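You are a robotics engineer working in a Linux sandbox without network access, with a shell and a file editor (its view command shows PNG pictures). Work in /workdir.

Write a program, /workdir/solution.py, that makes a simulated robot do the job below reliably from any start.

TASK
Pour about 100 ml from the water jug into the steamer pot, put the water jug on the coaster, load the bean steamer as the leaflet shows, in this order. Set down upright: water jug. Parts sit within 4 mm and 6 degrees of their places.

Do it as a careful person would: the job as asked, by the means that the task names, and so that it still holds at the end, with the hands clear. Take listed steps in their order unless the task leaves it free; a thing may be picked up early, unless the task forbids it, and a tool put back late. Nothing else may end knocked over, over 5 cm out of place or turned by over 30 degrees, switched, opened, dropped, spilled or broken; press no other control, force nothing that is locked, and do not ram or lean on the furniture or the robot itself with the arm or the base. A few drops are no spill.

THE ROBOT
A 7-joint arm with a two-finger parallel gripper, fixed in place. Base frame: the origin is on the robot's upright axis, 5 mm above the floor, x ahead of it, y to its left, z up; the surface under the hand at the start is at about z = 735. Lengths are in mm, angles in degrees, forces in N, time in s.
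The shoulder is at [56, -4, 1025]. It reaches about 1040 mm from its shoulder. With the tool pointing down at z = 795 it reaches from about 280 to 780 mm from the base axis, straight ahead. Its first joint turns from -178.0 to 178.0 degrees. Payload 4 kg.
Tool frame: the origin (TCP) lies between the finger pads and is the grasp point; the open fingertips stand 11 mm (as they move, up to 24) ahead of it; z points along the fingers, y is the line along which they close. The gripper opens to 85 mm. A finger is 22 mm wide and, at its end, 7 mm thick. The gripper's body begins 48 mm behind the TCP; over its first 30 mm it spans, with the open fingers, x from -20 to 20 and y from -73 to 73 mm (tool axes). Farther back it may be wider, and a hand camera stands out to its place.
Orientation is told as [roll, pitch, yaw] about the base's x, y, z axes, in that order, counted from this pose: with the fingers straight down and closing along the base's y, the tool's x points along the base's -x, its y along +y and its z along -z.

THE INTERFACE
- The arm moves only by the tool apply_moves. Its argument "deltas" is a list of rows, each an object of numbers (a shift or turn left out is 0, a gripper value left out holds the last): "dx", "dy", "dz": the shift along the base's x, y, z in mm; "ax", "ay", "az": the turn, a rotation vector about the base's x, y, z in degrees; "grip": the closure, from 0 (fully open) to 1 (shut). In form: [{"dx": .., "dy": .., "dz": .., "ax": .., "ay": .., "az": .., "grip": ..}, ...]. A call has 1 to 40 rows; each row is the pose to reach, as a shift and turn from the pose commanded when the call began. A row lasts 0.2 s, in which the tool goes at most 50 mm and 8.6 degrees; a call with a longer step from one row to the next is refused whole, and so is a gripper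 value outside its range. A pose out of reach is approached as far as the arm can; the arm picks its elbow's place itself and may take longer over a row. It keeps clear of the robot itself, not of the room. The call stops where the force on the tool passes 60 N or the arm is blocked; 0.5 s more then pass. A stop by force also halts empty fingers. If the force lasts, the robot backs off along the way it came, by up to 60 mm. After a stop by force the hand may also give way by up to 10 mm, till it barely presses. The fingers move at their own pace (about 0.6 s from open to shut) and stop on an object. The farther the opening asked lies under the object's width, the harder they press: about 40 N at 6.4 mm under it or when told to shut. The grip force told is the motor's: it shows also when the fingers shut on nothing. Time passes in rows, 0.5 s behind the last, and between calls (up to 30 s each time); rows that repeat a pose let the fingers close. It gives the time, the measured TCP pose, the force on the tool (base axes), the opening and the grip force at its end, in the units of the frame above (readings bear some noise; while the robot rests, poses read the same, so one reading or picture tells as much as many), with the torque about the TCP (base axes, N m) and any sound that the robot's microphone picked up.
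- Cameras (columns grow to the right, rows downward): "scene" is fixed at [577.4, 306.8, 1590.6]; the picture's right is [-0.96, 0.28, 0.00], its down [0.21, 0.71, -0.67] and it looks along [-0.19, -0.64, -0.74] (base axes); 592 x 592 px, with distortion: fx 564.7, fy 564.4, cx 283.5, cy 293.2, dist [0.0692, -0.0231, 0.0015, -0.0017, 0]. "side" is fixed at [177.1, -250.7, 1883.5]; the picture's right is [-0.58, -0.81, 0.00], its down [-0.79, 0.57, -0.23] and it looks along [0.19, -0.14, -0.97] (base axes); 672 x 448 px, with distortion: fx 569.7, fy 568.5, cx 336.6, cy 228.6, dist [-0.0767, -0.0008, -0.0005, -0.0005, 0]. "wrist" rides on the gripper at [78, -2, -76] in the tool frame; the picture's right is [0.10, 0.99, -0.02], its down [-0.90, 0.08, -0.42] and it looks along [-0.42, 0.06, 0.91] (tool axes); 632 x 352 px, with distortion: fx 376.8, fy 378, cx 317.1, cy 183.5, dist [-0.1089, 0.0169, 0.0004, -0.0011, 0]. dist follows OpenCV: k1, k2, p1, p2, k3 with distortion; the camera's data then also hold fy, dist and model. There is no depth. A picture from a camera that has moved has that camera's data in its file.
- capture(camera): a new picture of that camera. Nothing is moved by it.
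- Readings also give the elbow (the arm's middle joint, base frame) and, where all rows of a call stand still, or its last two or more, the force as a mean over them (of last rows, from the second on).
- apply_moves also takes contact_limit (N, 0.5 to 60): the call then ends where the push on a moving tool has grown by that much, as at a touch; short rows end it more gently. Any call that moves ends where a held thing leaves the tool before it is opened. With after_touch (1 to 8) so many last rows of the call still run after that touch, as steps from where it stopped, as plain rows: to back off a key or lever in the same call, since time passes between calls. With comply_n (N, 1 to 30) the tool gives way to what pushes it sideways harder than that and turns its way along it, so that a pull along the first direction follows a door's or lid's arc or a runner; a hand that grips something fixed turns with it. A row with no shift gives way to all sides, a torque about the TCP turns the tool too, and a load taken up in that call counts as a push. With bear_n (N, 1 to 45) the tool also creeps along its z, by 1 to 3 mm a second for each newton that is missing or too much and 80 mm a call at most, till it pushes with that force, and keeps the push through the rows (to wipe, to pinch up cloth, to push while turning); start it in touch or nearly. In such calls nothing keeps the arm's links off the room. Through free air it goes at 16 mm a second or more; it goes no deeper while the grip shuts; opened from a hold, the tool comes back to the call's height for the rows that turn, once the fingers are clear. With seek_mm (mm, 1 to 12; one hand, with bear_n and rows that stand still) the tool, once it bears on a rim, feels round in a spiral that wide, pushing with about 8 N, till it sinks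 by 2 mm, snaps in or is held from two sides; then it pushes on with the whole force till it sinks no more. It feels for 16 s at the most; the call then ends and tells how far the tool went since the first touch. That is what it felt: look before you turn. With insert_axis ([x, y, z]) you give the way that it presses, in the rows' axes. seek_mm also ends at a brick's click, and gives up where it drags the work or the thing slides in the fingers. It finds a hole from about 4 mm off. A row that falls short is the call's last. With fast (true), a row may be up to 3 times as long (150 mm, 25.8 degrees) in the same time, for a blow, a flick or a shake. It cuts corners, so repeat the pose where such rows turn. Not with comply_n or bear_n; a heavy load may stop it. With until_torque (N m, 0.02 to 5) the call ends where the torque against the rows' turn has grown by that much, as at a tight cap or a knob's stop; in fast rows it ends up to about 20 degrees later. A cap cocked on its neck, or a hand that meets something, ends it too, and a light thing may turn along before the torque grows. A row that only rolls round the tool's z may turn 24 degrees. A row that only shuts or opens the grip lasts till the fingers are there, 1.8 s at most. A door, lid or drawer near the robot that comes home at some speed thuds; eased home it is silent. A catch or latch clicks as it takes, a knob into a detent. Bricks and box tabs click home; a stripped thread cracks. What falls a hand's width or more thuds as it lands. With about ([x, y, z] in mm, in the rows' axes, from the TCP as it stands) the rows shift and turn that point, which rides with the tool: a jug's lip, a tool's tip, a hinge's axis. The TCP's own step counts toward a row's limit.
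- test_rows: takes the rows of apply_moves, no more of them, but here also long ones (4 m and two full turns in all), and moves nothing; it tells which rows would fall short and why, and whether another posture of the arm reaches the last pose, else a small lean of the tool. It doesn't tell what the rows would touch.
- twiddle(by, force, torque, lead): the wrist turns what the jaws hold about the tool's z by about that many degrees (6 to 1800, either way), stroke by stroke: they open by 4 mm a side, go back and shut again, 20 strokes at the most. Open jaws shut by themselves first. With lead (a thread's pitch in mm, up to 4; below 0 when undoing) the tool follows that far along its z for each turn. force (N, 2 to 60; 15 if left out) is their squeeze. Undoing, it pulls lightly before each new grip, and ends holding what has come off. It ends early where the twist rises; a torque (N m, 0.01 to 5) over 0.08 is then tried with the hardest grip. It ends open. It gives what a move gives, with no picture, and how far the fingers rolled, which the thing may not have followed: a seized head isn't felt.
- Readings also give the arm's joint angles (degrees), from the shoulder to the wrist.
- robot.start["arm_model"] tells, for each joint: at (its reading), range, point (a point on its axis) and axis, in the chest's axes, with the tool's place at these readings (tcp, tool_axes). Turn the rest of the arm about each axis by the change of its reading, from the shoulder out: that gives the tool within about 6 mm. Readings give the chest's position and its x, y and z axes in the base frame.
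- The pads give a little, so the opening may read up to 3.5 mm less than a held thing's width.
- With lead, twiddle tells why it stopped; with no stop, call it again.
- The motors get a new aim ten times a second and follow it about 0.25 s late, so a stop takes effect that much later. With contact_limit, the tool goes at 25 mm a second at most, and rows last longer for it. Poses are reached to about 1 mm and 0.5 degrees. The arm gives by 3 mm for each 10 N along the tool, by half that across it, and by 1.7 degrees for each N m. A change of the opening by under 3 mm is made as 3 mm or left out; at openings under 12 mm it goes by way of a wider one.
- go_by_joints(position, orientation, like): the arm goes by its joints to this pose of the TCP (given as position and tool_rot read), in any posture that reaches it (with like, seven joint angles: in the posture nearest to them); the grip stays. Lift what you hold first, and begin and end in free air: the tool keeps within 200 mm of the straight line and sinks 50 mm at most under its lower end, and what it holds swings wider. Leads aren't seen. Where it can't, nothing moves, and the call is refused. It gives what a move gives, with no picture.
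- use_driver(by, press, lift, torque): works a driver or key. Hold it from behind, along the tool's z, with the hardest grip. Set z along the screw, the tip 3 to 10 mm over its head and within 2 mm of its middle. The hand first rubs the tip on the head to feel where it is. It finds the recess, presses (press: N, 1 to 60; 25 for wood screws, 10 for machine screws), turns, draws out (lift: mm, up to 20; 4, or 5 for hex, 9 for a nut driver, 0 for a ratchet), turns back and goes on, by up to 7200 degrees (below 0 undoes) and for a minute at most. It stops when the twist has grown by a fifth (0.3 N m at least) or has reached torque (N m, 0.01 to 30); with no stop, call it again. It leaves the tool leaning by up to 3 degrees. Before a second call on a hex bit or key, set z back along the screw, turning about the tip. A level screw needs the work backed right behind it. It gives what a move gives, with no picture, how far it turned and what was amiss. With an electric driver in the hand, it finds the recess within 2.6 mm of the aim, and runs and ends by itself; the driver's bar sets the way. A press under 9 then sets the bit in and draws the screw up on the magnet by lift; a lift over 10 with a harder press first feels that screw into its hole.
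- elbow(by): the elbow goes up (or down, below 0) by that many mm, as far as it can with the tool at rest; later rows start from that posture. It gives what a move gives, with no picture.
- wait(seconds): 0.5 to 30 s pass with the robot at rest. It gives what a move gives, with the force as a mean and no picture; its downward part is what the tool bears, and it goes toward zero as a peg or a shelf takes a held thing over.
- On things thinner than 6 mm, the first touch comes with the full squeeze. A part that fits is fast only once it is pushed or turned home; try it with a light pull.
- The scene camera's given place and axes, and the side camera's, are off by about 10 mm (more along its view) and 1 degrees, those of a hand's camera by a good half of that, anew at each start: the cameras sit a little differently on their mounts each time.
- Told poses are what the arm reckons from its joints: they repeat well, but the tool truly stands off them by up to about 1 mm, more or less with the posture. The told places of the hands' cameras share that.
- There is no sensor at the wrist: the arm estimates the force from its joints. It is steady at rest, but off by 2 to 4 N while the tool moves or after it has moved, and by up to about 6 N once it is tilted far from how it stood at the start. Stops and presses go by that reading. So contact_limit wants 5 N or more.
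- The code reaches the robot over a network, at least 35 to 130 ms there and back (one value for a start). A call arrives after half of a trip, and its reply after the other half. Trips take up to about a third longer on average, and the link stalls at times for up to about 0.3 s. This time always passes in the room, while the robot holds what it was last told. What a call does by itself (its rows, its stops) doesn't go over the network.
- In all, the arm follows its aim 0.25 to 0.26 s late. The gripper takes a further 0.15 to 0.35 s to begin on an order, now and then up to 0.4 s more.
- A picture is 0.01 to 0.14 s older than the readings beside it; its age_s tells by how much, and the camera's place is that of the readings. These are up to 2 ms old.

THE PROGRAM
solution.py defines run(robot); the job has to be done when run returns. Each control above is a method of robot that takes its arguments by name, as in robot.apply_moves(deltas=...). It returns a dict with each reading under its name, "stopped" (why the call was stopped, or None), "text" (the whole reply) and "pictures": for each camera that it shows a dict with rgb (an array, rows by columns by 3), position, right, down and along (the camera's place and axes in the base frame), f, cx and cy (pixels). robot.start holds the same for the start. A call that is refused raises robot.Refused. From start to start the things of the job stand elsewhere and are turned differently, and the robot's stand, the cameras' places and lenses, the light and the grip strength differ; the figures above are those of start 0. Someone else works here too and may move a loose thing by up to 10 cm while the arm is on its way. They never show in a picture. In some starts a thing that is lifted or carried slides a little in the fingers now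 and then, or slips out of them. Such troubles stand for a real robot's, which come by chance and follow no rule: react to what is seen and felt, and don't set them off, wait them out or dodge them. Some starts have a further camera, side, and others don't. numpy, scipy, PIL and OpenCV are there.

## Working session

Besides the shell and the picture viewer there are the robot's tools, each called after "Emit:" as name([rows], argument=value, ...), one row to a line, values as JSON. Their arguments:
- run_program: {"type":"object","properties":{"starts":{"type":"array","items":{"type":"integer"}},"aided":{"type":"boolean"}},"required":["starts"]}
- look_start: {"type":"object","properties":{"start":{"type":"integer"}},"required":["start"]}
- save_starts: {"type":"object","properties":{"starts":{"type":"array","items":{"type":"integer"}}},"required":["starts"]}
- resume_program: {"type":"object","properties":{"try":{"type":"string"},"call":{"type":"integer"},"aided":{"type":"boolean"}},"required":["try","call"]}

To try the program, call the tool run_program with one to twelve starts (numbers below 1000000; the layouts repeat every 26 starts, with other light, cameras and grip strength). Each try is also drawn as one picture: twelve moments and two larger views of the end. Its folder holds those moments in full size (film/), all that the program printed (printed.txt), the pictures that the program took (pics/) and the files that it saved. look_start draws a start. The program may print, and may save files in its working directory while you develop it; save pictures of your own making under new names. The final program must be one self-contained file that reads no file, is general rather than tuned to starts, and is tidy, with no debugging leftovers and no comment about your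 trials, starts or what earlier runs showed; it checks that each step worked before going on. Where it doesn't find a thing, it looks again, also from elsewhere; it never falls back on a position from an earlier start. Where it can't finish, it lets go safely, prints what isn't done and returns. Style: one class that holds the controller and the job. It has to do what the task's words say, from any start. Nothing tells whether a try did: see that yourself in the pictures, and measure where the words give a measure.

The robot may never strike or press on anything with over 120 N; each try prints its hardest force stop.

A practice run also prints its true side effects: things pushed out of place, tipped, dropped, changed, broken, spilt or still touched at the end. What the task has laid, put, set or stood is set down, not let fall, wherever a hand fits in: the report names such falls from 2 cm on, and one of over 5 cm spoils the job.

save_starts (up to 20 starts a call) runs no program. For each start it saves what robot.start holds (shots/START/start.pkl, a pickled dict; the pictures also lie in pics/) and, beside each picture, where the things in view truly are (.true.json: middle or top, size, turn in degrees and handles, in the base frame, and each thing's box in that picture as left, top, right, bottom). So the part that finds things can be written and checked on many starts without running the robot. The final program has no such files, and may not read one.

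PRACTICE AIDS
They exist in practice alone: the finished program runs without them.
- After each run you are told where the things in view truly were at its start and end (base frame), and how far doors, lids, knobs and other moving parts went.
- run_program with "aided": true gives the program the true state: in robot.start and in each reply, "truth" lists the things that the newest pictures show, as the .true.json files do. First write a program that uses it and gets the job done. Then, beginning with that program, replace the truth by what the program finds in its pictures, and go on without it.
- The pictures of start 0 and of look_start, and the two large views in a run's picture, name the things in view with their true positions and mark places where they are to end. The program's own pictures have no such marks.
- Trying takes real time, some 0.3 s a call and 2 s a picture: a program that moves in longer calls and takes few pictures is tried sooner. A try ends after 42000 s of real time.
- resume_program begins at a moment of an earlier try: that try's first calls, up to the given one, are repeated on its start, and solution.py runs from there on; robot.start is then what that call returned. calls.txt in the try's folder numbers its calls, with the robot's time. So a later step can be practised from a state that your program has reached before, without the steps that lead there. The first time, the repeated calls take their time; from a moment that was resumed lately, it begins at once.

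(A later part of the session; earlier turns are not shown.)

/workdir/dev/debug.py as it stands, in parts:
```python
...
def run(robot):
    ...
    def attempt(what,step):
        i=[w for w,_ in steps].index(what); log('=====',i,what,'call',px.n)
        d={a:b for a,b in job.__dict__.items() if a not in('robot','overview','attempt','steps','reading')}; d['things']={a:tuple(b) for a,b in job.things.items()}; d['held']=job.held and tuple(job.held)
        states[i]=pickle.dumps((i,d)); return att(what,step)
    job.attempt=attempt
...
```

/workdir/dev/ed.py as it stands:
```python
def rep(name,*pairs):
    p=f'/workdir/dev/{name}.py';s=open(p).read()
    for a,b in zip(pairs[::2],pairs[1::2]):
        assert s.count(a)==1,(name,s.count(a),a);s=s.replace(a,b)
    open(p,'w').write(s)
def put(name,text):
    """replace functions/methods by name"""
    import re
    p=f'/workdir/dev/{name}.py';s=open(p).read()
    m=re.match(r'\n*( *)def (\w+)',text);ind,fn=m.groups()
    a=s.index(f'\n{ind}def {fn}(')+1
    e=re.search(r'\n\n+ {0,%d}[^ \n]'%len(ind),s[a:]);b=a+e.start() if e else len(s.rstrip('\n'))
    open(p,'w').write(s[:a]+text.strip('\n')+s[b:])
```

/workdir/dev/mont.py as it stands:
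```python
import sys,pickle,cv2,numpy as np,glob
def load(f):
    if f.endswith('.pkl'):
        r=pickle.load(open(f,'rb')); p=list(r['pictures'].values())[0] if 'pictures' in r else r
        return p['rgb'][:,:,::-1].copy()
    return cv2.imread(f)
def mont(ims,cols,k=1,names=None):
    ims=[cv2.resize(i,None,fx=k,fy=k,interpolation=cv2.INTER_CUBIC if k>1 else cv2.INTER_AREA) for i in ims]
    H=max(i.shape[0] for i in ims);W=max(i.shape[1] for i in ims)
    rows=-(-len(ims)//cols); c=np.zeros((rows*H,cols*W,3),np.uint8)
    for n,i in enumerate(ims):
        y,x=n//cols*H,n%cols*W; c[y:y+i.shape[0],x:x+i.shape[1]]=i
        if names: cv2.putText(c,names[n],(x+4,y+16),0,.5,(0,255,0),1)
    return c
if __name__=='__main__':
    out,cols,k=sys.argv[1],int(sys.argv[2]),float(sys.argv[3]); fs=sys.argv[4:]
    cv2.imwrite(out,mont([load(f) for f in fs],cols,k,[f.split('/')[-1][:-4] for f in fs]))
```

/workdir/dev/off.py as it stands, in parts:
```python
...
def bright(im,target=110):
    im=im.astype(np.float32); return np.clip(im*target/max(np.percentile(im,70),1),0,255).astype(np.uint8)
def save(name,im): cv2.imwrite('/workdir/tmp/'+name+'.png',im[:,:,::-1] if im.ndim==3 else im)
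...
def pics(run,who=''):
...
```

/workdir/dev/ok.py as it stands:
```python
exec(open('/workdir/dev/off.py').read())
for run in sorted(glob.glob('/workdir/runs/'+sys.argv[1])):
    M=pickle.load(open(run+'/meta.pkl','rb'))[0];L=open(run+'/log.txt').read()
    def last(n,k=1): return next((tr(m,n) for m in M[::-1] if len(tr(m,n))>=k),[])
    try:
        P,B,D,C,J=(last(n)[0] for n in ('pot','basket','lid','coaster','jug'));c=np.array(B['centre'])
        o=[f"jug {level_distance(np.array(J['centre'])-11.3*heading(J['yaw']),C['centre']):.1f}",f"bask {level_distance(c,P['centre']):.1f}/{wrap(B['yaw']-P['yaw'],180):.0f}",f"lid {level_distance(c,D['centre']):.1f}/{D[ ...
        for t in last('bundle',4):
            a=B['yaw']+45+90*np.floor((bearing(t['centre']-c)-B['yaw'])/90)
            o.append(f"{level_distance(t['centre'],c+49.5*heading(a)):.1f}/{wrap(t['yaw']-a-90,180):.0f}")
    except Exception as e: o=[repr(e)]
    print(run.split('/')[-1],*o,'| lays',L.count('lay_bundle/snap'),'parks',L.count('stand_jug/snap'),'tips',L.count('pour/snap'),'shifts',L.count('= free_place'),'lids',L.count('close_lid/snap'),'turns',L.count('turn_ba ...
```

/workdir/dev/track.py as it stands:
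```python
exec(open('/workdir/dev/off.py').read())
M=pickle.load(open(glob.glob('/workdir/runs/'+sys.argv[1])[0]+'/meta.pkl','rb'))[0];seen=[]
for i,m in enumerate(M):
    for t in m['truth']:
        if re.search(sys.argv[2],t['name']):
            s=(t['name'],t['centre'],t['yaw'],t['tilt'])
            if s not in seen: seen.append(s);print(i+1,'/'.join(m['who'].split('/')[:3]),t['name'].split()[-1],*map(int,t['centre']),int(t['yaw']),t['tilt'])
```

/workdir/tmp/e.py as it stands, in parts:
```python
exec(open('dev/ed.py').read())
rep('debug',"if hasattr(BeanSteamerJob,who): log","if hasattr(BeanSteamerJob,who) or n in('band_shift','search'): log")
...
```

Emit:
run_program(starts=[130,131,132,138,139,141,142,143,144,145,156,161], aided=true)

```text
start 130: the program crashed; ended at 864 s after 474 calls; force stops 0; side effects: none; picture: runs/029_start130/film.png
truly, at the start (base frame, mm): water jug middle [230.0, -774.0, 782.0], turned -112.0 degrees; steamer pot middle [445.0, -456.0, 770.0], turned -123.0 degrees; coaster middle [119.0, -694.0, 738.0], turned -101.0 degrees; steamer basket middle [591.0, -297.0, 765.0], turned -108.0 degrees; steamer lid middle [695.0, -135.0, 763.0], turned -127.0 degrees; steamer divider middle [281.0, -637.0, 763.0], turned 150.0 degrees; steamer divider middle [263.0, -662.0, 763.0], turned 150.0 degrees; green bean bundle middle [91.0, -528.0, 746.0], turned -101.0 degrees; green bean bundle middle [293.0, -552.0, 754.0], turned -58.0 degrees; green bean bundle middle [144.0, -757.0, 746.0], turned -173.0 degrees; green bean bundle middle [163.0, -481.0, 746.0], turned 151.0 degrees
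truly, at the end (base frame, mm): water jug middle [107.0, -702.0, 788.0], turned -180.0 degrees; steamer pot middle [445.0, -456.0, 770.0], turned -123.0 degrees; coaster middle [121.0, -701.0, 738.0], turned -101.0 degrees; steamer basket middle [445.0, -455.0, 825.0], turned -123.0 degrees; steamer lid middle [444.0, -456.0, 876.0], turned -164.0 degrees; steamer divider middle [445.0, -455.0, 819.0], turned 57.0 degrees; steamer divider middle [445.0, -455.0, 819.0], turned 147.0 degrees; green bean bundle middle [454.0, -503.0, 810.0], turned 11.0 degrees; green bean bundle middle [396.0, -464.0, 810.0], turned -78.0 degrees; green bean bundle middle [492.0, -445.0, 810.0], turned -79.0 degrees; green bean bundle middle [434.0, -406.0, 810.0], turned -168.0 degrees; leaflet middle [661.0, -611.0, 867.0], turned -130.0 degrees; small cutting board middle [291.0, -619.0, 746.0], turned -120.0 degrees
Trying to pour the water: the fingers didn't close on the jug.
Trying to pour the water: the fingers didn't close on the jug.
Traceback (most recent call last):
  File "solution.py", line 1821, in run
    try: job.run()
         ~~~~~~~^^
  File "solution.py", line 1740, in run
    if not self.attempt(what, step):
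           ~~~~~~~~~~~~^^^^^^^^^^^^
  File "solution.py", line 1819, in attempt
    states[i]=pickle.dumps((i,d)); return att(what,step)
              ~~~~~~~~~~~~^^^^^^^
_pickle.PicklingError: Can't pickle <class '<run_path>.Sighting'>: import of module '<run_path>' failed

start 131: the program crashed; ended at 748 s after 409 calls; force stops 0; side effects: none; picture: runs/029_start131/film.png
truly, at the start (base frame, mm): water jug middle [671.0, -376.0, 778.0], turned -77.0 degrees; steamer pot middle [625.0, 33.0, 766.0], turned -81.0 degrees; coaster middle [532.0, -361.0, 734.0], turned -105.0 degrees; steamer basket middle [626.0, 219.0, 761.0], turned -108.0 degrees; steamer lid middle [539.0, 430.0, 759.0], turned -110.0 degrees; steamer divider middle [610.0, -184.0, 759.0], turned -174.0 degrees; steamer divider middle [599.0, -226.0, 759.0], turned 173.0 degrees; green bean bundle middle [444.0, -156.0, 742.0], turned -91.0 degrees; green bean bundle middle [545.0, -118.0, 750.0], turned 98.0 degrees; green bean bundle middle [710.0, -119.0, 750.0], turned -48.0 degrees; green bean bundle middle [755.0, -349.0, 742.0], turned 126.0 degrees
truly, at the end (base frame, mm): water jug middle [523.0, -366.0, 784.0], turned -162.0 degrees; steamer pot middle [629.0, 34.0, 766.0], turned -81.0 degrees; coaster middle [532.0, -361.0, 734.0], turned -105.0 degrees; steamer basket middle [630.0, 36.0, 821.0], turned -81.0 degrees; steamer lid middle [631.0, 35.0, 872.0], turned -149.0 degrees; steamer divider middle [630.0, 36.0, 815.0], turned 99.0 degrees; steamer divider middle [630.0, 36.0, 815.0], turned -171.0 degrees; green bean bundle middle [590.0, 64.0, 806.0], turned -125.0 degrees; green bean bundle middle [670.0, 8.0, 806.0], turned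 -125.0 degrees; green bean bundle middle [659.0, 75.0, 806.0], turned -35.0 degrees; green bean bundle middle [602.0, -3.0, 806.0], turned 145.0 degrees; small cutting board middle [607.0, -165.0, 742.0], turned -97.0 degrees; leaflet middle [883.0, 66.0, 863.0], turned -83.0 degrees
Traceback (most recent call last):
  File "solution.py", line 1821, in run
    try: job.run()
         ~~~~~~~^^
  File "solution.py", line 1740, in run
    if not self.attempt(what, step):
           ~~~~~~~~~~~~^^^^^^^^^^^^
  File "solution.py", line 1819, in attempt
    states[i]=pickle.dumps((i,d)); return att(what,step)
              ~~~~~~~~~~~~^^^^^^^
_pickle.PicklingError: Can't pickle <class '<run_path>.Sighting'>: import of module '<run_path>' failed

start 132: the program crashed; ended at 802 s after 443 calls; force stops 0; side effects: none; picture: runs/029_start132/film.png
truly, at the start (base frame, mm): water jug middle [250.0, -777.0, 797.0], turned -151.0 degrees; steamer pot middle [493.0, -457.0, 784.0], turned -136.0 degrees; coaster middle [169.0, -687.0, 752.0], turned -126.0 degrees; steamer basket middle [614.0, -302.0, 779.0], turned -114.0 degrees; steamer lid middle [759.0, -144.0, 777.0], turned -133.0 degrees; steamer divider middle [310.0, -610.0, 777.0], turned 148.0 degrees; steamer divider middle [276.0, -634.0, 777.0], turned 132.0 degrees; green bean bundle middle [381.0, -865.0, 760.0], turned -160.0 degrees; green bean bundle middle [311.0, -243.0, 760.0], turned -175.0 degrees; green bean bundle middle [57.0, -672.0, 760.0], turned 172.0 degrees; green bean bundle middle [187.0, -457.0, 760.0], turned 108.0 degrees
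truly, at the end (base frame, mm): water jug middle [157.0, -690.0, 803.0], turned -176.0 degrees; steamer pot middle [493.0, -457.0, 784.0], turned -136.0 degrees; coaster middle [169.0, -687.0, 752.0], turned -126.0 degrees; steamer basket middle [493.0, -458.0, 839.0], turned -136.0 degrees; steamer lid middle [493.0, -458.0, 890.0], turned -168.0 degrees; steamer divider middle [492.0, -458.0, 833.0], turned 44.0 degrees; steamer divider middle [493.0, -458.0, 833.0], turned 134.0 degrees; green bean bundle middle [543.0, -458.0, 824.0], turned 89.0 degrees; green bean bundle middle [443.0, -456.0, 824.0], turned 89.0 degrees; green bean bundle middle [492.0, -507.0, 824.0], turned -1.0 degrees; green bean bundle middle [494.0, -409.0, 824.0], turned 179.0 degrees; leaflet middle [675.0, -648.0, 882.0], turned -131.0 degrees; small cutting board middle [321.0, -592.0, 760.0], turned -138.0 degrees
Traceback (most recent call last):
  File "solution.py", line 1821, in run
    try: job.run()
         ~~~~~~~^^
  File "solution.py", line 1740, in run
    if not self.attempt(what, step):
           ~~~~~~~~~~~~^^^^^^^^^^^^
  File "solution.py", line 1819, in attempt
    states[i]=pickle.dumps((i,d)); return att(what,step)
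              ~~~~~~~~~~~~^^^^^^^
_pickle.PicklingError: Can't pickle <class '<run_path>.Sighting'>: import of module '<run_path>' failed

start 138: the program crashed; ended at 809 s after 439 calls; force stops 0; side effects: st coaster was pushed out of place; picture: runs/029_start138/film.png
truly, at the start (base frame, mm): water jug middle [648.0, -298.0, 779.0], turned -102.0 degrees; steamer pot middle [674.0, 104.0, 767.0], turned -80.0 degrees; coaster middle [522.0, -262.0, 735.0], turned -83.0 degrees; steamer basket middle [654.0, 284.0, 762.0], turned -92.0 degrees; steamer lid middle [699.0, 519.0, 760.0], turned -69.0 degrees; steamer divider middle [613.0, -106.0, 760.0], turned -10.0 degrees; steamer divider middle [597.0, -159.0, 760.0], turned 171.0 degrees; green bean bundle middle [766.0, -48.0, 743.0], turned 149.0 degrees; green bean bundle middle [838.0, -277.0, 743.0], turned 64.0 degrees; green bean bundle middle [658.0, -40.0, 751.0], turned 137.0 degrees; green bean bundle middle [463.0, 24.0, 743.0], turned -65.0 degrees
truly, at the end (base frame, mm): water jug middle [605.0, -295.0, 785.0], turned -147.0 degrees; steamer pot middle [674.0, 104.0, 767.0], turned -80.0 degrees; coaster middle [617.0, -291.0, 735.0], turned -76.0 degrees; steamer basket middle [675.0, 105.0, 822.0], turned -82.0 degrees; steamer lid middle [676.0, 105.0, 873.0], turned -97.0 degrees; steamer divider middle [676.0, 106.0, 816.0], turned -82.0 degrees; steamer divider middle [675.0, 106.0, 816.0], turned -172.0 degrees; green bean bundle middle [646.0, 62.0, 807.0], turned -35.0 degrees; green bean bundle middle [705.0, 144.0, 807.0], turned 144.0 degrees; green bean bundle middle [636.0, 133.0, 807.0], turned -127.0 degrees; green bean bundle middle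 [716.0, 75.0, 807.0], turned 54.0 degrees; small cutting board middle [607.0, -98.0, 743.0], turned -99.0 degrees; leaflet middle [925.0, 63.0, 864.0], turned -95.0 degrees
Traceback (most recent call last):
  File "solution.py", line 1821, in run
    try: job.run()
         ~~~~~~~^^
  File "solution.py", line 1740, in run
    if not self.attempt(what, step):
           ~~~~~~~~~~~~^^^^^^^^^^^^
  File "solution.py", line 1819, in attempt
    states[i]=pickle.dumps((i,d)); return att(what,step)
              ~~~~~~~~~~~~^^^^^^^
_pickle.PicklingError: Can't pickle <class '<run_path>.Sighting'>: import of module '<run_path>' failed

start 139: the program crashed; ended at 802 s after 437 calls; force stops 0; side effects: none; picture: runs/029_start139/film.png
truly, at the start (base frame, mm): water jug middle [629.0, -515.0, 789.0], turned -98.0 degrees; steamer pot middle [592.0, -118.0, 776.0], turned -92.0 degrees; coaster middle [494.0, -465.0, 744.0], turned -108.0 degrees; steamer basket middle [635.0, 76.0, 771.0], turned -109.0 degrees; steamer lid middle [625.0, 316.0, 770.0], turned -121.0 degrees; steamer divider middle [550.0, -316.0, 769.0], turned 166.0 degrees; steamer divider middle [540.0, -357.0, 769.0], turned 166.0 degrees; green bean bundle middle [561.0, -510.0, 753.0], turned -131.0 degrees; green bean bundle middle [378.0, -272.0, 753.0], turned -44.0 degrees; green bean bundle middle [390.0, -443.0, 753.0], turned -167.0 degrees; green bean bundle middle [737.0, -402.0, 753.0], turned 126.0 degrees
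truly, at the end (base frame, mm): water jug middle [485.0, -473.0, 795.0], turned -142.0 degrees; steamer pot middle [592.0, -118.0, 776.0], turned -92.0 degrees; coaster middle [495.0, -465.0, 744.0], turned -108.0 degrees; steamer basket middle [593.0, -118.0, 831.0], turned -92.0 degrees; steamer lid middle [594.0, -119.0, 883.0], turned -163.0 degrees; steamer divider middle [592.0, -118.0, 825.0], turned 88.0 degrees; steamer divider middle [592.0, -119.0, 825.0], turned 178.0 degrees; green bean bundle middle [557.0, -151.0, 817.0], turned -47.0 degrees; green bean bundle middle [626.0, -154.0, 817.0], turned 43.0 degrees; green bean bundle middle [559.0, -83.0, 817.0], turned 44.0 degrees; green bean bundle middle [628.0, -85.0, 817.0], turned 133.0 degrees; small cutting board middle [554.0, -297.0, 752.0], turned -104.0 degrees; leaflet middle [869.0, -117.0, 874.0], turned -95.0 degrees
Traceback (most recent call last):
  File "solution.py", line 1821, in run
    try: job.run()
         ~~~~~~~^^
  File "solution.py", line 1740, in run
    if not self.attempt(what, step):
           ~~~~~~~~~~~~^^^^^^^^^^^^
  File "solution.py", line 1819, in attempt
    states[i]=pickle.dumps((i,d)); return att(what,step)
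              ~~~~~~~~~~~~^^^^^^^
_pickle.PicklingError: Can't pickle <class '<run_path>.Sighting'>: import of module '<run_path>' failed

start 141: the program crashed; ended at 867 s after 477 calls; force stops 0; side effects: none; picture: runs/029_start141/film.png
truly, at the start (base frame, mm): water jug middle [657.0, -286.0, 788.0], turned -90.0 degrees; steamer pot middle [678.0, 123.0, 775.0], turned -109.0 degrees; coaster middle [508.0, -289.0, 743.0], turned -86.0 degrees; steamer basket middle [662.0, 305.0, 770.0], turned -106.0 degrees; steamer lid middle [708.0, 524.0, 769.0], turned -113.0 degrees; steamer divider middle [603.0, -82.0, 768.0], turned 176.0 degrees; steamer divider middle [603.0, -135.0, 768.0], turned 172.0 degrees; green bean bundle middle [427.0, -161.0, 752.0], turned 99.0 degrees; green bean bundle middle [783.0, -318.0, 752.0], turned 97.0 degrees; green bean bundle middle [423.0, -290.0, 752.0], turned -24.0 degrees; green bean bundle middle [637.0, -33.0, 760.0], turned -132.0 degrees
truly, at the end (base frame, mm): water jug middle [497.0, -292.0, 794.0], turned -168.0 degrees; steamer pot middle [679.0, 124.0, 775.0], turned -109.0 degrees; coaster middle [508.0, -289.0, 743.0], turned -86.0 degrees; steamer basket middle [680.0, 124.0, 830.0], turned -108.0 degrees; steamer lid middle [680.0, 123.0, 882.0], turned -140.0 degrees; steamer divider middle [679.0, 123.0, 824.0], turned -108.0 degrees; steamer divider middle [679.0, 123.0, 824.0], turned 162.0 degrees; green bean bundle middle [723.0, 146.0, 816.0], turned 118.0 degrees; green bean bundle middle [636.0, 103.0, 816.0], turned 117.0 degrees; green bean bundle middle [702.0, 79.0, 816.0], turned 27.0 degrees; green bean bundle middle [657.0, 166.0, 816.0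], turned -152.0 degrees; small cutting board middle [611.0, -75.0, 751.0], turned -98.0 degrees; leaflet middle [926.0, 80.0, 873.0], turned -98.0 degrees
Traceback (most recent call last):
  File "solution.py", line 1821, in run
    try: job.run()
         ~~~~~~~^^
  File "solution.py", line 1740, in run
    if not self.attempt(what, step):
           ~~~~~~~~~~~~^^^^^^^^^^^^
  File "solution.py", line 1819, in attempt
    states[i]=pickle.dumps((i,d)); return att(what,step)
              ~~~~~~~~~~~~^^^^^^^
_pickle.PicklingError: Can't pickle <class '<run_path>.Sighting'>: import of module '<run_path>' failed

start 142: the program crashed; ended at 761 s after 420 calls; force stops 0; side effects: none; picture: runs/029_start142/film.png
truly, at the start (base frame, mm): water jug middle [637.0, -487.0, 784.0], turned -91.0 degrees; steamer pot middle [630.0, -86.0, 772.0], turned -85.0 degrees; coaster middle [496.0, -454.0, 740.0], turned -84.0 degrees; steamer basket middle [604.0, 102.0, 767.0], turned -86.0 degrees; steamer lid middle [640.0, 340.0, 765.0], turned -84.0 degrees; steamer divider middle [558.0, -300.0, 765.0], turned -175.0 degrees; steamer divider middle [562.0, -342.0, 765.0], turned -175.0 degrees; green bean bundle middle [463.0, -223.0, 756.0], turned -13.0 degrees; green bean bundle middle [774.0, -345.0, 748.0], turned -10.0 degrees; green bean bundle middle [343.0, -246.0, 748.0], turned -100.0 degrees; green bean bundle middle [684.0, -226.0, 748.0], turned -1.0 degrees
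truly, at the end (base frame, mm): water jug middle [487.0, -458.0, 790.0], turned -168.0 degrees; steamer pot middle [631.0, -86.0, 772.0], turned -85.0 degrees; coaster middle [496.0, -454.0, 740.0], turned -84.0 degrees; steamer basket middle [633.0, -87.0, 827.0], turned -85.0 degrees; steamer lid middle [633.0, -88.0, 878.0], turned -123.0 degrees; steamer divider middle [633.0, -86.0, 821.0], turned 95.0 degrees; steamer divider middle [633.0, -86.0, 821.0], turned -175.0 degrees; green bean bundle middle [671.0, -119.0, 812.0], turned 49.0 degrees; green bean bundle middle [601.0, -126.0, 812.0], turned -40.0 degrees; green bean bundle middle [665.0, -48.0, 812.0], turned 141.0 degrees; green bean bundle middle [595.0, -57.0, 812.0], turned 51.0 degrees; leaflet middle [886.0, -101.0, 869.0], turned -93.0 degrees; small cutting board middle [556.0, -281.0, 748.0], turned -84.0 degrees
Traceback (most recent call last):
  File "solution.py", line 1821, in run
    try: job.run()
         ~~~~~~~^^
  File "solution.py", line 1740, in run
    if not self.attempt(what, step):
           ~~~~~~~~~~~~^^^^^^^^^^^^
  File "solution.py", line 1819, in attempt
    states[i]=pickle.dumps((i,d)); return att(what,step)
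              ~~~~~~~~~~~~^^^^^^^
_pickle.PicklingError: Can't pickle <class '<run_path>.Sighting'>: import of module '<run_path>' failed

start 143: the program crashed; ended at 897 s after 492 calls; force stops 0; side effects: none; picture: runs/029_start143/film.png
truly, at the start (base frame, mm): water jug middle [687.0, -534.0, 785.0], turned -83.0 degrees; steamer pot middle [650.0, -143.0, 773.0], turned -75.0 degrees; coaster middle [511.0, -546.0, 741.0], turned -127.0 degrees; steamer basket middle [664.0, 47.0, 768.0], turned -77.0 degrees; steamer lid middle [666.0, 264.0, 766.0], turned -72.0 degrees; steamer divider middle [624.0, -372.0, 766.0], turned -179.0 degrees; steamer divider middle [624.0, -414.0, 766.0], turned -179.0 degrees; green bean bundle middle [478.0, -193.0, 749.0], turned -89.0 degrees; green bean bundle middle [429.0, -382.0, 749.0], turned -140.0 degrees; green bean bundle middle [526.0, -306.0, 757.0], turned -25.0 degrees; green bean bundle middle [802.0, -420.0, 749.0], turned 179.0 degrees
truly, at the end (base frame, mm): water jug middle [501.0, -554.0, 791.0], turned -145.0 degrees; steamer pot middle [655.0, -145.0, 773.0], turned -75.0 degrees; coaster middle [511.0, -546.0, 741.0], turned -127.0 degrees; steamer basket middle [655.0, -144.0, 828.0], turned -75.0 degrees; steamer lid middle [655.0, -144.0, 879.0], turned -110.0 degrees; steamer divider middle [654.0, -144.0, 822.0], turned 105.0 degrees; steamer divider middle [655.0, -144.0, 822.0], turned 15.0 degrees; green bean bundle middle [698.0, -169.0, 813.0], turned -119.0 degrees; green bean bundle middle [679.0, -101.0, 813.0], turned 150.0 degrees; green bean bundle middle [613.0, -119.0, 813.0], turned 60.0 degrees; green bean bundle middle [631.0, -186.0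, 813.0], turned 150.0 degrees; small cutting board middle [624.0, -352.0, 749.0], turned -89.0 degrees; leaflet middle [928.0, -124.0, 871.0], turned -101.0 degrees
Trying to pour the water: the fingers didn't close on the jug.
Trying to pour the water: the fingers didn't close on the jug.
Trying to pour the water: the fingers didn't close on the jug.
Traceback (most recent call last):
  File "solution.py", line 1821, in run
    try: job.run()
         ~~~~~~~^^
  File "solution.py", line 1740, in run
    if not self.attempt(what, step):
           ~~~~~~~~~~~~^^^^^^^^^^^^
  File "solution.py", line 1819, in attempt
    states[i]=pickle.dumps((i,d)); return att(what,step)
              ~~~~~~~~~~~~^^^^^^^
_pickle.PicklingError: Can't pickle <class '<run_path>.Sighting'>: import of module '<run_path>' failed

start 144: the program crashed; ended at 942 s after 504 calls; force stops 0; side effects: none; picture: runs/029_start144/film.png
truly, at the start (base frame, mm): water jug middle [167.0, -792.0, 781.0], turned -134.0 degrees; steamer pot middle [413.0, -505.0, 768.0], turned -153.0 degrees; coaster middle [71.0, -680.0, 736.0], turned -144.0 degrees; steamer basket middle [499.0, -329.0, 763.0], turned -125.0 degrees; steamer lid middle [678.0, -167.0, 762.0], turned -140.0 degrees; steamer divider middle [243.0, -631.0, 761.0], turned 136.0 degrees; steamer divider middle [214.0, -661.0, 761.0], turned 136.0 degrees; green bean bundle middle [323.0, -644.0, 753.0], turned 81.0 degrees; green bean bundle middle [-6.0, -738.0, 745.0], turned -3.0 degrees; green bean bundle middle [122.0, -620.0, 745.0], turned -48.0 degrees; green bean bundle middle [106.0, -498.0, 745.0], turned -69.0 degrees
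truly, at the end (base frame, mm): water jug middle [59.0, -680.0, 787.0], turned 176.0 degrees; steamer pot middle [413.0, -510.0, 768.0], turned -152.0 degrees; coaster middle [71.0, -681.0, 736.0], turned -144.0 degrees; steamer basket middle [414.0, -510.0, 823.0], turned -151.0 degrees; steamer lid middle [414.0, -511.0, 875.0], turned 179.0 degrees; steamer divider middle [415.0, -510.0, 817.0], turned -151.0 degrees; steamer divider middle [414.0, -510.0, 817.0], turned 119.0 degrees; green bean bundle middle [461.0, -525.0, 809.0], turned 74.0 degrees; green bean bundle middle [400.0, -558.0, 809.0], turned -16.0 degrees; green bean bundle middle [366.0, -496.0, 809.0], turned -105.0 degrees; green bean bundle middle [426.0, -465.0, 809.0], turned -16.0 degrees; leaflet middle [591.0, -663.0, 866.0], turned -134.0 degrees; small cutting board middle [256.0, -617.0, 744.0], turned -134.0 degrees
Trying to pour the water: the fingers didn't close on the jug.
Trying to pour the water: the fingers didn't close on the jug.
Trying to put in the yellow divider: it slipped out of the fingers.
Traceback (most recent call last):
  File "solution.py", line 1821, in run
    try: job.run()
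         ~~~~~~~^^
  File "solution.py", line 1740, in run
    if not self.attempt(what, step):
           ~~~~~~~~~~~~^^^^^^^^^^^^
  File "solution.py", line 1819, in attempt
    states[i]=pickle.dumps((i,d)); return att(what,step)
              ~~~~~~~~~~~~^^^^^^^
_pickle.PicklingError: Can't pickle <class '<run_path>.Sighting'>: import of module '<run_path>' failed

start 145: the program ran to its end; ended at 309 s after 184 calls; force stops 0; side effects: none; picture: runs/029_start145/film.png
truly, at the start (base frame, mm): water jug middle [679.0, -436.0, 784.0], turned -70.0 degrees; steamer pot middle [661.0, -34.0, 772.0], turned -113.0 degrees; coaster middle [521.0, -433.0, 740.0], turned -117.0 degrees; steamer basket middle [649.0, 172.0, 767.0], turned -87.0 degrees; steamer lid middle [677.0, 376.0, 765.0], turned -85.0 degrees; steamer divider middle [600.0, -265.0, 765.0], turned 170.0 degrees; steamer divider middle [592.0, -306.0, 765.0], turned 170.0 degrees; green bean bundle middle [423.0, -248.0, 748.0], turned -140.0 degrees; green bean bundle middle [478.0, -76.0, 748.0], turned -85.0 degrees; green bean bundle middle [772.0, -308.0, 748.0], turned 171.0 degrees; green bean bundle middle [733.0, -164.0, 748.0], turned 1.0 degrees
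truly, at the end (base frame, mm): water jug middle [682.0, -444.0, 784.0], turned -70.0 degrees; steamer pot middle [661.0, -34.0, 772.0], turned -113.0 degrees; coaster middle [521.0, -433.0, 740.0], turned -117.0 degrees; steamer basket middle [649.0, 172.0, 767.0], turned -87.0 degrees; steamer lid middle [677.0, 376.0, 765.0], turned -85.0 degrees; steamer divider middle [600.0, -265.0, 765.0], turned 170.0 degrees; steamer divider middle [592.0, -306.0, 765.0], turned 170.0 degrees; green bean bundle middle [423.0, -248.0, 748.0], turned -140.0 degrees; green bean bundle middle [478.0, -76.0, 748.0], turned -85.0 degrees; green bean bundle middle [772.0, -308.0, 748.0], turned 171.0 degrees; green bean bundle middle [733.0, -164.0, 748.0], turned 1.0 degrees; small cutting board middle [603.0, -245.0, 748.0], turned -100.0 degrees
Trying to pour the water: the fingers didn't close on the jug.
Trying to pour the water: the fingers didn't close on the jug.
Trying to pour the water: the fingers didn't close on the jug.
Trying to pour the water: the fingers didn't close on the jug.
Not done: pour the water; put the jug on the coaster; set the basket on the pot; put in the blue divider; put in the yellow divider; lay in the first bundle; lay in the second bundle; lay in the third bundle; lay in the fourth bundle; put on the lid; see that the jug is still on the coaster.

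start 156: the program crashed; ended at 824 s after 465 calls; force stops 0; side effects: none; picture: runs/029_start156/film.png
truly, at the start (base frame, mm): water jug middle [229.0, -774.0, 782.0], turned -112.0 degrees; steamer pot middle [445.0, -456.0, 770.0], turned -123.0 degrees; coaster middle [119.0, -694.0, 738.0], turned -101.0 degrees; steamer basket middle [591.0, -297.0, 765.0], turned -108.0 degrees; steamer lid middle [695.0, -135.0, 763.0], turned -127.0 degrees; steamer divider middle [281.0, -637.0, 763.0], turned 150.0 degrees; steamer divider middle [262.0, -662.0, 763.0], turned 150.0 degrees; green bean bundle middle [91.0, -528.0, 746.0], turned -101.0 degrees; green bean bundle middle [293.0, -553.0, 754.0], turned -58.0 degrees; green bean bundle middle [144.0, -760.0, 746.0], turned -178.0 degrees; green bean bundle middle [163.0, -481.0, 746.0], turned 151.0 degrees
truly, at the end (base frame, mm): water jug middle [108.0, -702.0, 788.0], turned 180.0 degrees; steamer pot middle [445.0, -456.0, 770.0], turned -123.0 degrees; coaster middle [119.0, -702.0, 738.0], turned -101.0 degrees; steamer basket middle [446.0, -457.0, 825.0], turned -123.0 degrees; steamer lid middle [446.0, -457.0, 876.0], turned -165.0 degrees; steamer divider middle [446.0, -457.0, 819.0], turned 57.0 degrees; steamer divider middle [446.0, -458.0, 819.0], turned 147.0 degrees; green bean bundle middle [435.0, -409.0, 810.0], turned 13.0 degrees; green bean bundle middle [456.0, -505.0, 810.0], turned 12.0 degrees; green bean bundle middle [396.0, -466.0, 810.0], turned 102.0 degrees; green bean bundle middle [494.0, -446.0, 810.0], turned 103.0 degrees; leaflet middle [661.0, -612.0, 867.0], turned -130.0 degrees; small cutting board middle [291.0, -619.0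, 746.0], turned -120.0 degrees
Traceback (most recent call last):
  File "solution.py", line 1821, in run
    try: job.run()
         ~~~~~~~^^
  File "solution.py", line 1740, in run
    if not self.attempt(what, step):
           ~~~~~~~~~~~~^^^^^^^^^^^^
  File "solution.py", line 1819, in attempt
    states[i]=pickle.dumps((i,d)); return att(what,step)
              ~~~~~~~~~~~~^^^^^^^
_pickle.PicklingError: Can't pickle <class '<run_path>.Sighting'>: import of module '<run_path>' failed

start 161: the program crashed; ended at 775 s after 435 calls; force stops 0; side effects: none; picture: runs/029_start161/film.png
truly, at the start (base frame, mm): water jug middle [207.0, -800.0, 780.0], turned -165.0 degrees; steamer pot middle [427.0, -464.0, 768.0], turned -114.0 degrees; coaster middle [106.0, -687.0, 736.0], turned -141.0 degrees; steamer basket middle [545.0, -301.0, 763.0], turned -126.0 degrees; steamer lid middle [700.0, -169.0, 761.0], turned -121.0 degrees; steamer divider middle [262.0, -607.0, 761.0], turned -41.0 degrees; steamer divider middle [227.0, -630.0, 761.0], turned 123.0 degrees; green bean bundle middle [47.0, -609.0, 744.0], turned 79.0 degrees; green bean bundle middle [-13.0, -713.0, 744.0], turned -106.0 degrees; green bean bundle middle [343.0, -798.0, 744.0], turned 146.0 degrees; green bean bundle middle [152.0, -647.0, 744.0], turned 142.0 degrees
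truly, at the end (base frame, mm): water jug middle [94.0, -688.0, 786.0], turned 179.0 degrees; steamer pot middle [429.0, -466.0, 768.0], turned -115.0 degrees; coaster middle [106.0, -687.0, 736.0], turned -141.0 degrees; steamer basket middle [430.0, -467.0, 823.0], turned -114.0 degrees; steamer lid middle [431.0, -469.0, 874.0], turned -158.0 degrees; steamer divider middle [429.0, -467.0, 817.0], turned -114.0 degrees; steamer divider middle [429.0, -467.0, 817.0], turned 156.0 degrees; green bean bundle middle [447.0, -514.0, 808.0], turned -158.0 degrees; green bean bundle middle [476.0, -449.0, 808.0], turned -70.0 degrees; green bean bundle middle [411.0, -423.0, 808.0], turned -158.0 degrees; green bean bundle middle [384.0, -485.0, 808.0], turned 113.0 degrees; small cutting board middle [279.0, -597.0, 744.0], turned -147.0 degrees; leaflet middle [643.0, -644.0, 865.0], turned -131.0 degrees
Traceback (most recent call last):
  File "solution.py", line 1821, in run
    try: job.run()
         ~~~~~~~^^
  File "solution.py", line 1740, in run
    if not self.attempt(what, step):
           ~~~~~~~~~~~~^^^^^^^^^^^^
  File "solution.py", line 1819, in attempt
    states[i]=pickle.dumps((i,d)); return att(what,step)
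              ~~~~~~~~~~~~^^^^^^^
_pickle.PicklingError: Can't pickle <class '<run_path>.Sighting'>: import of module '<run_path>' failed
```

```bash
cd /workdir && python3 - <<'E'
exec(open('dev/ed.py').read())
rep('debug',"d['held']=job.held and tuple(job.held)\n","d['held']=job.held and tuple(job.held); d['lid_rest']=None\n")
E
python3 dev/ok.py '029*'; grep -h -B3 "PRINT Trying to pour" runs/029_start14[35]/log.txt | grep -v PRINT | dev/f | head -12;  python3 dev/track.py 029_start138 'coaster|jug'; awk '/===== 2/,/===== 3/' runs/029_start138/log.txt | dev/f 160 | grep -v -E "settle|water_" | head -60
```

```text
029_start130 jug 2.9 bask 1.0/0 lid 1.4/0 beans 1.4/-1 1.4/0 1.4/-1 0.9/0 | lays 4 parks 1 tips 1 shifts 1 lids 1 turns 0
029_start131 jug 2.3 bask 2.2/0 lid 1.4/0 beans 1.1/1 1.1/1 1.1/1 1.5/1 | lays 4 parks 1 tips 1 shifts 1 lids 1 turns 0
029_start132 jug 2.3 bask 1.0/0 lid 0.0/0 beans 1.0/0 1.2/0 0.5/0 0.5/0 | lays 4 parks 2 tips 1 shifts 1 lids 1 turns 0
029_start138 jug 3.3 bask 1.4/-2 lid 1.0/0 beans 3.6/2 0.6/1 1.9/0 1.5/1 | lays 4 parks 2 tips 1 shifts 1 lids 1 turns 0
029_start139 jug 1.5 bask 1.0/0 lid 1.4/0 beans 0.8/0 0.8/0 1.2/1 1.4/0 | lays 4 parks 1 tips 1 shifts 2 lids 1 turns 0
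029_start141 jug 0.7 bask 1.0/1 lid 1.0/0 beans 1.2/1 1.5/0 1.0/0 2.2/1 | lays 4 parks 2 tips 1 shifts 2 lids 1 turns 0
029_start142 jug 2.6 bask 2.2/0 lid 1.0/0 beans 0.2/-1 1.1/0 1.1/1 1.8/1 | lays 4 parks 1 tips 1 shifts 1 lids 1 turns 0
029_start143 jug 1.7 bask 1.0/0 lid 0.0/0 beans 0.3/1 0.8/0 0.9/0 1.1/0 | lays 4 parks 1 tips 1 shifts 1 lids 1 turns 0
029_start144 jug 0.8 bask 1.0/1 lid 1.0/0 beans 1.5/0 0.5/0 0.5/1 3.1/0 | lays 4 parks 1 tips 1 shifts 2 lids 1 turns 0
029_start145 jug 156.0 bask 206.3/26 lid 205.9/0 beans 429.0/82 252.2/-43 455.1/-57 306.5/-47 | lays 0 parks 0 tips 0 shifts 0 lids 0 turns 0
029_start156 jug 0.3 bask 1.4/0 lid 0.0/0 beans 0.8/1 0.5/0 2.0/0 0.8/1 | lays 5 parks 1 tips 1 shifts 1 lids 1 turns 0
029_start161 jug 1.4 bask 1.4/1 lid 2.2/0 beans 1.1/1 0.3/-1 2.5/1 0.3/2 | lays 4 parks 1 tips 1 shifts 2 lids 1 turns 0
#127 feel/glide t 207.9 [680.9, -521.6, 811.4] [0.5, 65.9, 159.9] F [-0.8, 2.3, 0.8] w 85.0 0.1 
#128 take/set_opening t 209.1 [680.6, -521.8, 811.4] [0.9, 65.9, 160.2] F [0.7, 1.7, 0.3] w 81.2 47.2 
#129 take/set_opening t 210.2 [680.6, -521.8, 811.4] [0.9, 65.9, 160.2] F [0.7, 1.9, -0.2] w 85.0 0.0 
--
#147 feel/glide t 243.1 [683.3, -524.9, 811.7] [1.0, 66.1, 159.5] F [0.2, 2.2, 0.3] w 85.0 0.0 
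#148 take/set_opening t 244.3 [683.0, -525.1, 812.0] [1.4, 66.1, 159.8] F [0.4, 0.9, 1.7] w 81.2 46.7 
#149 take/set_opening t 245.5 [683.0, -525.1, 811.9] [0.5, 66.0, 159.0] F [0.7, 0.6, 1.6] w 85.0 0.0 
--
#167 feel/glide t 279.8 [683.3, -526.7, 811.2] [0.4, 66.2, 158.9] F [0.0, 1.0, 0.8] w 85.0 0.1 
#168 take/set_opening t 280.9 [683.0, -526.8, 811.3] [-0.3, 66.4, 158.2] F [0.0, 2.5, 0.8] w 81.5 47.5 
#169 take/set_opening t 282.1 [683.2, -526.9, 811.3] [-0.5, 66.2, 158.1] F [0.1, 1.5, -0.5] w 85.0 0.0 
--
1 calibrate_camera/survey/picture_from jug 648 -298 779 -102 0
1 calibrate_camera/survey/picture_from coaster 522 -262 735 -83 0
30 pour/bring_jug_over_pot/glance jug 556 337 925 -107 0
31 pour/bring_jug_over_pot/snap jug 664 78 882 -102 1
32 pour/snap jug 663 77 881 -101 1
33 pour/glance/snap jug 551 338 923 -107 1
34 park_jug/stand_jug/glance jug 576 -5 923 -147 1
35 park_jug/stand_jug/snap jug 511 -260 817 -166 1
36 park_jug/locate/inspect_round jug 611 -301 785 -154 0
36 park_jug/locate/inspect_round coaster 612 -291 735 -73 0
40 park_jug/stand_jug/glance jug 574 -3 923 -147 1
40 park_jug/stand_jug/glance coaster 612 -291 735 -72 0
41 park_jug/stand_jug/glance jug 655 -29 924 -145 1
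42 park_jug/stand_jug/snap jug 598 -290 818 -143 1
43 park_jug/locate/inspect_round jug 605 -295 785 -147 0
43 park_jug/locate/inspect_round coaster 617 -291 735 -76 0
===== 2 pour the water call 96
#97 travel/glide t 168.4 [716.5, -59.0, 946.6] [-0.1, 21.5, 175.9] F [0.7, -1.1, 1.6] w 85.1 0.0 
#98 travel/sweep t 171.1 [630.1, 84.0, 972.1] [0.3, 21.3, -170.7] F [0.8, -0.4, 0.6] w 85.1 0.0 
#99 PIC25 pour/locate/inspect_round/look/picture_from/snap
 = inspect_round fit_basket None 
 = inspect_round pot (<[672.8 103.7 731.9] 10.2 q0.51>, view) err [-1.2 -0.3 -0.1] 0.2 tilt 0
#100 travel/sweep t 174.6 [476.1, -250.6, 947.6] [0.0, 21.3, 150.5] F [0.1, 0.5, 0.5] w 85.1 0.0 
#101 travel/raise_elbow t 175.6 [476.1, -250.7, 947.1] [0.0, 21.2, 150.5] F [0.0, 0.5, 0.5] w 85.1 0.1 
#102 travel/glide t 176.9 [475.9, -250.3, 897.9] [0.0, 21.3, 150.5] F [0.7, 0.7, 0.0] w 85.1 0.1 
#103 PIC26 pour/locate/inspect_round/look/picture_from/snap
 = inspect_round coaster (<[ 521.4 -262.6 731.9] 0.0 q0.66>, view) err [-0.6 -0.6 -0.1] -7.0 tilt 0
 = choose first bundle (-90, 20, 0) 
 = choose second bundle (180, 0, 0) 
 = choose third bundle (180, 0, 0) 
 = choose fourth bundle (180, 0, 0) 
#104 travel/glide t 178.6 [476.5, -249.3, 947.0] [-0.1, 21.3, 150.5] F [-0.3, 0.2, 0.1] w 85.1 0.1 
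#105 travel/sweep t 180.4 [602.7, -278.1, 946.1] [0.0, 21.4, 153.9] F [-0.3, 0.3, -0.6] w 85.1 0.0 
#106 travel/raise_elbow t 181.3 [602.7, -277.9, 946.4] [0.0, 21.4, 153.9] F [0.0, 0.1, -0.2] w 85.1 0.1 
#107 travel/glide t 182.5 [603.0, -278.0, 928.0] [0.0, 21.2, 154.0] F [0.3, 0.4, 0.9] w 85.1 0.1 
#108 PIC27 pour/take_jug/inspect_jug/locate/inspect_round/look/picture_from/snap
 = inspect_round jug (<[ 649.1 -287.2 731.9] 257.7 q0.46>, view) err [-1.3 -0.3 -0.1] -0.3 tilt 0
#109 travel/glide t 184.2 [602.9, -277.9, 947.6] [0.0, 21.3, 154.0] F [0.1, 0.6, -1.1] w 85.1 0.0 
#110 travel/sweep t 186.6 [520.3, -294.3, 946.8] [0.3, 45.3, -165.7] F [0.9, -2.7, 1.8] w 85.1 0.1 
#111 travel/raise_elbow t 188.7 [519.8, -294.1, 946.4] [0.2, 45.3, -165.9] F [0.6, -2.1, 0.7] w 85.1 0.0 
#112 travel/glide t 191.2 [561.2, -320.5, 878.5] [0.2, 45.3, -165.8] F [-0.2, -1.2, 1.4] w 85.1 0.1 
#113 PIC28 pour/take_jug/inspect_jug/look/picture_from/snap
#114 take/set_opening t 193.1 [561.4, -320.8, 878.9] [-0.4, 45.2, -166.3] F [0.1, -1.6, 1.3] w 19.2 0.0 
#115 travel/glide t 195.0 [519.7, -293.8, 947.0] [-0.4, 45.2, -166.3] F [1.5, -2.5, 1.2] w 19.2 0.1 
#116 change_posture/go_by_joints t 201.9 [567.7, -336.3, 897.3] [-6.9, 65.7, 161.2] F [0.7, -1.9, 0.9] w 19.2 0.1 
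#117 travel/glide t 203.7 [568.1, -337.2, 811.9] [-7.8, 65.9, 160.4] F [1.4, -1.9, 1.6] w 19.2 0.0 
#118 PIC29 pour/take_jug/grip_jug/take/snap
#119 take/glide t 205.2 [583.0, -339.5, 806.4] [-7.8, 65.9, 160.9] F [-0.4, -0.2, 1.9] w 19.2 0.0 
#120 feel/glide t 208.6 [621.8, -347.0, 788.5] [-6.9, 65.6, 161.4] F [0.5, -0.5, 0.5] w 19.2 0.0 
#121 take/set_opening t 209.8 [621.7, -347.2, 788.5] [-7.3, 65.6, 161.0] F [0.6, -1.0, 0.6] w 9.9 61.9 
 = take jug None <[ 649.6 -287.6 731.9] 257.7 q0.30>err [-0.8 -0.7 -0.1] -0.3 tilt 0
#122 take_jug/glide t 211.8 [621.5, -347.9, 818.1] [-6.2, 65.8, 162.0] F [0.6, -1.4, -4.0] w 9.9 61.8 
#123 travel/glide t 214.0 [621.2, -347.0, 897.7] [-7.2, 65.7, 161.1] F [0.2, -1.3, -3.2] w 9.9 62.0 
#124 travel/sweep t 221.8 [527.4, 289.0, 934.4] [-7.1, 65.7, 157.1] F [0.6, -1.7, -3.1] w 9.9 61.4 
#125 travel/raise_elbow t 223.0 [527.6, 288.5, 934.4] [-7.2, 65.8, 157.0] F [0.3, -1.5, -3.9] w 9.9 61.5 
#126 PIC30 pour/bring_jug_over_pot/glance/snap
 = INHAND jug [-0.6 -0.9 -1.6] tilt 0
 = glance seen_near <[672.7 103. 731.9] 11.2 q0.40> 
 = seen_in_hand jug <[559.2 346.7 877.5] -106.4 q0.33> 
#127 travel/sweep t 227.4 [643.7, 23.6, 896.2] [-7.3, 65.2, 162.6] F [2.7, -2.0, -3.4] w 9.6 61.4 
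#128 travel/glide t 228.4 [643.9, 26.0, 894.3] [-7.4, 65.6, 162.5] F [1.5, -2.6, -2.8] w 9.6 61.6 
#129 PIC31 pour/bring_jug_over_pot/snap
 = INHAND SLID jug [-4.7 -1. -3.5] tilt 1
#130 pour/tip_jug t 232.7 [646.2, 36.1, 904.6] [70.2, 37.4, -130.9] F [-1.7, -0.8, -3.3] w 9.6 61.5 
#131 pour/tip_jug t 240.5 [646.7, 35.8, 904.2] [69.7, 37.2, -131.6] F [-0.9, 1.2, -2.7] w 9.6 61.2 
#132 pour/tip_jug t 245.1 [643.6, 25.0, 892.9] [-7.1, 65.6, 163.2] F [-0.3, -1.3, -1.5] w 9.6 61.9 
#133 pour/tip_jug t 247.7 [643.7, 25.0, 893.4] [-7.0, 65.6, 163.2] F [-0.2, -1.3, -1.2] w 9.6 61.6 
#134 PIC32 pour/snap
 = INHAND SLID jug [-4.9 -0.8 -3.9] tilt 1
#135 travel/sweep t 251.6 [526.0, 289.0, 935.0] [-8.3, 65.6, 155.9] F [0.8, -1.6, -1.2] w 9.6 61.8 
#136 PIC33 pour/glance/snap
 = INHAND SLID jug [-4.8 -0.2 -3.5] tilt 1
 = glance seen_near <[672.4 103. 731.9] 11.2 q0.40> 
 = seen_in_hand jug <[664.6 87.8 833.9] -100.2 q0.29> 
 = seen_in_hand jug <[552.8 348.4 876.8] -108.2 q0.34> 
===== 3 put the jug on the coaster call 136
```

```bash
cd /workdir && awk '/===== 3/,/===== 4/' runs/029_start138/log.txt | dev/f 160 | grep -v -E "settle|water_" | head -24; grep -h "pushed\|side effects" -r runs/*/printed.txt | sort | uniq -c | head; cat > tmp/t.py <<'E'
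exec(open('/workdir/dev/off.py').read())
V={v['i']:v for v in pics('029*138','park_jug')}
save('a',np.vstack([np.hstack([bright(V[i]['rgb']) for i in r]) for r in ((34,35),(36,37))]))
E
python3 tmp/t.py
```

```text
===== 3 put the jug on the coaster call 136
#137 travel/sweep t 256.6 [525.7, -27.4, 935.5] [-6.9, 65.4, 117.4] F [-0.9, 2.5, -4.9] w 9.6 62.1 
#138 PIC34 park_jug/stand_jug/glance/snap
 = INHAND SLID jug [-5. -0.5 -4.2] tilt 1
 = glance seen_near <[ 520.4 -261. 731.9] 0.0 q0.61> 
#139 travel/sweep t 260.3 [455.4, -266.0, 896.9] [-7.4, 65.5, 98.8] F [-2.0, 1.8, -3.3] w 9.6 61.7 
#140 travel/raise_elbow t 261.8 [455.7, -265.7, 897.0] [-7.5, 65.6, 98.8] F [-1.9, 1.7, -3.5] w 9.6 62.2 
#141 travel/glide t 263.8 [455.7, -265.8, 829.0] [-7.1, 65.6, 98.6] F [-1.3, 2.1, -3.9] w 9.6 61.8 
#142 PIC35 park_jug/stand_jug/snap
 = INHAND SLID jug [-4.9 -1.1 -4.8] tilt 1
 = seen_in_hand jug <[ 520.7 -257.2 769.8] -165.6 q0.39> 
#143 stand_jug/glide t 265.6 [456.7, -270.8, 815.5] [-7.1, 65.5, 98.6] F [-0.7, 2.7, -3.8] w 9.6 61.9 
#144 feel/glide t 268.9 [456.2, -271.7, 797.5] [-9.2, 65.5, 97.0] F [-2.3, 2.9, -2.5] w 9.6 60.8 STOP touch r13
 = lower 0.36 
#145 release/set_opening t 270.1 [456.8, -270.9, 797.3] [-8.0, 65.7, 98.0] F [-1.8, 2.9, -2.8] w 18.9 0.0 
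#146 withdraw/glide t 272.5 [443.6, -230.8, 793.3] [-8.0, 65.7, 98.1] F [-0.3, 0.3, -2.2] w 18.9 0.0 
#147 travel/glide t 274.3 [444.3, -230.0, 897.0] [-8.1, 65.6, 98.0] F [-0.8, 1.6, -2.9] w 18.9 0.1 
#148 change_posture/go_by_joints t 279.4 [476.3, -250.5, 947.4] [-0.3, 21.4, 150.1] F [0.1, -0.4, -0.5] w 18.9 0.0 
#149 travel/glide t 280.4 [475.6, -250.1, 933.8] [0.2, 21.2, 150.3] F [-0.8, -1.1, 0.7] w 18.9 0.0 
#150 picture_from/set_opening t 282.0 [475.5, -250.0, 933.3] [0.2, 21.1, 150.7] F [-0.6, -0.6, 0.6] w 84.8 0.0 
#151 PIC36 park_jug/locate/inspect_round/look/picture_from/snap
 = inspect_round jug (<[ 620.2 -296.4 737.9] 204.1 q0.43>, view) err [-1. -0.3 -0.1] -1.9 tilt 0
#152 travel/glide t 284.5 [475.2, -249.8, 946.2] [0.2, 21.1, 150.7] F [-0.4, -0.5, -1.1] w 84.8 0.1 
#153 travel/sweep t 286.1 [575.4, -286.2, 946.7] [0.1, 21.3, 152.0] F [1.0, 0.1, 0.4] w 84.8 0.1 
```

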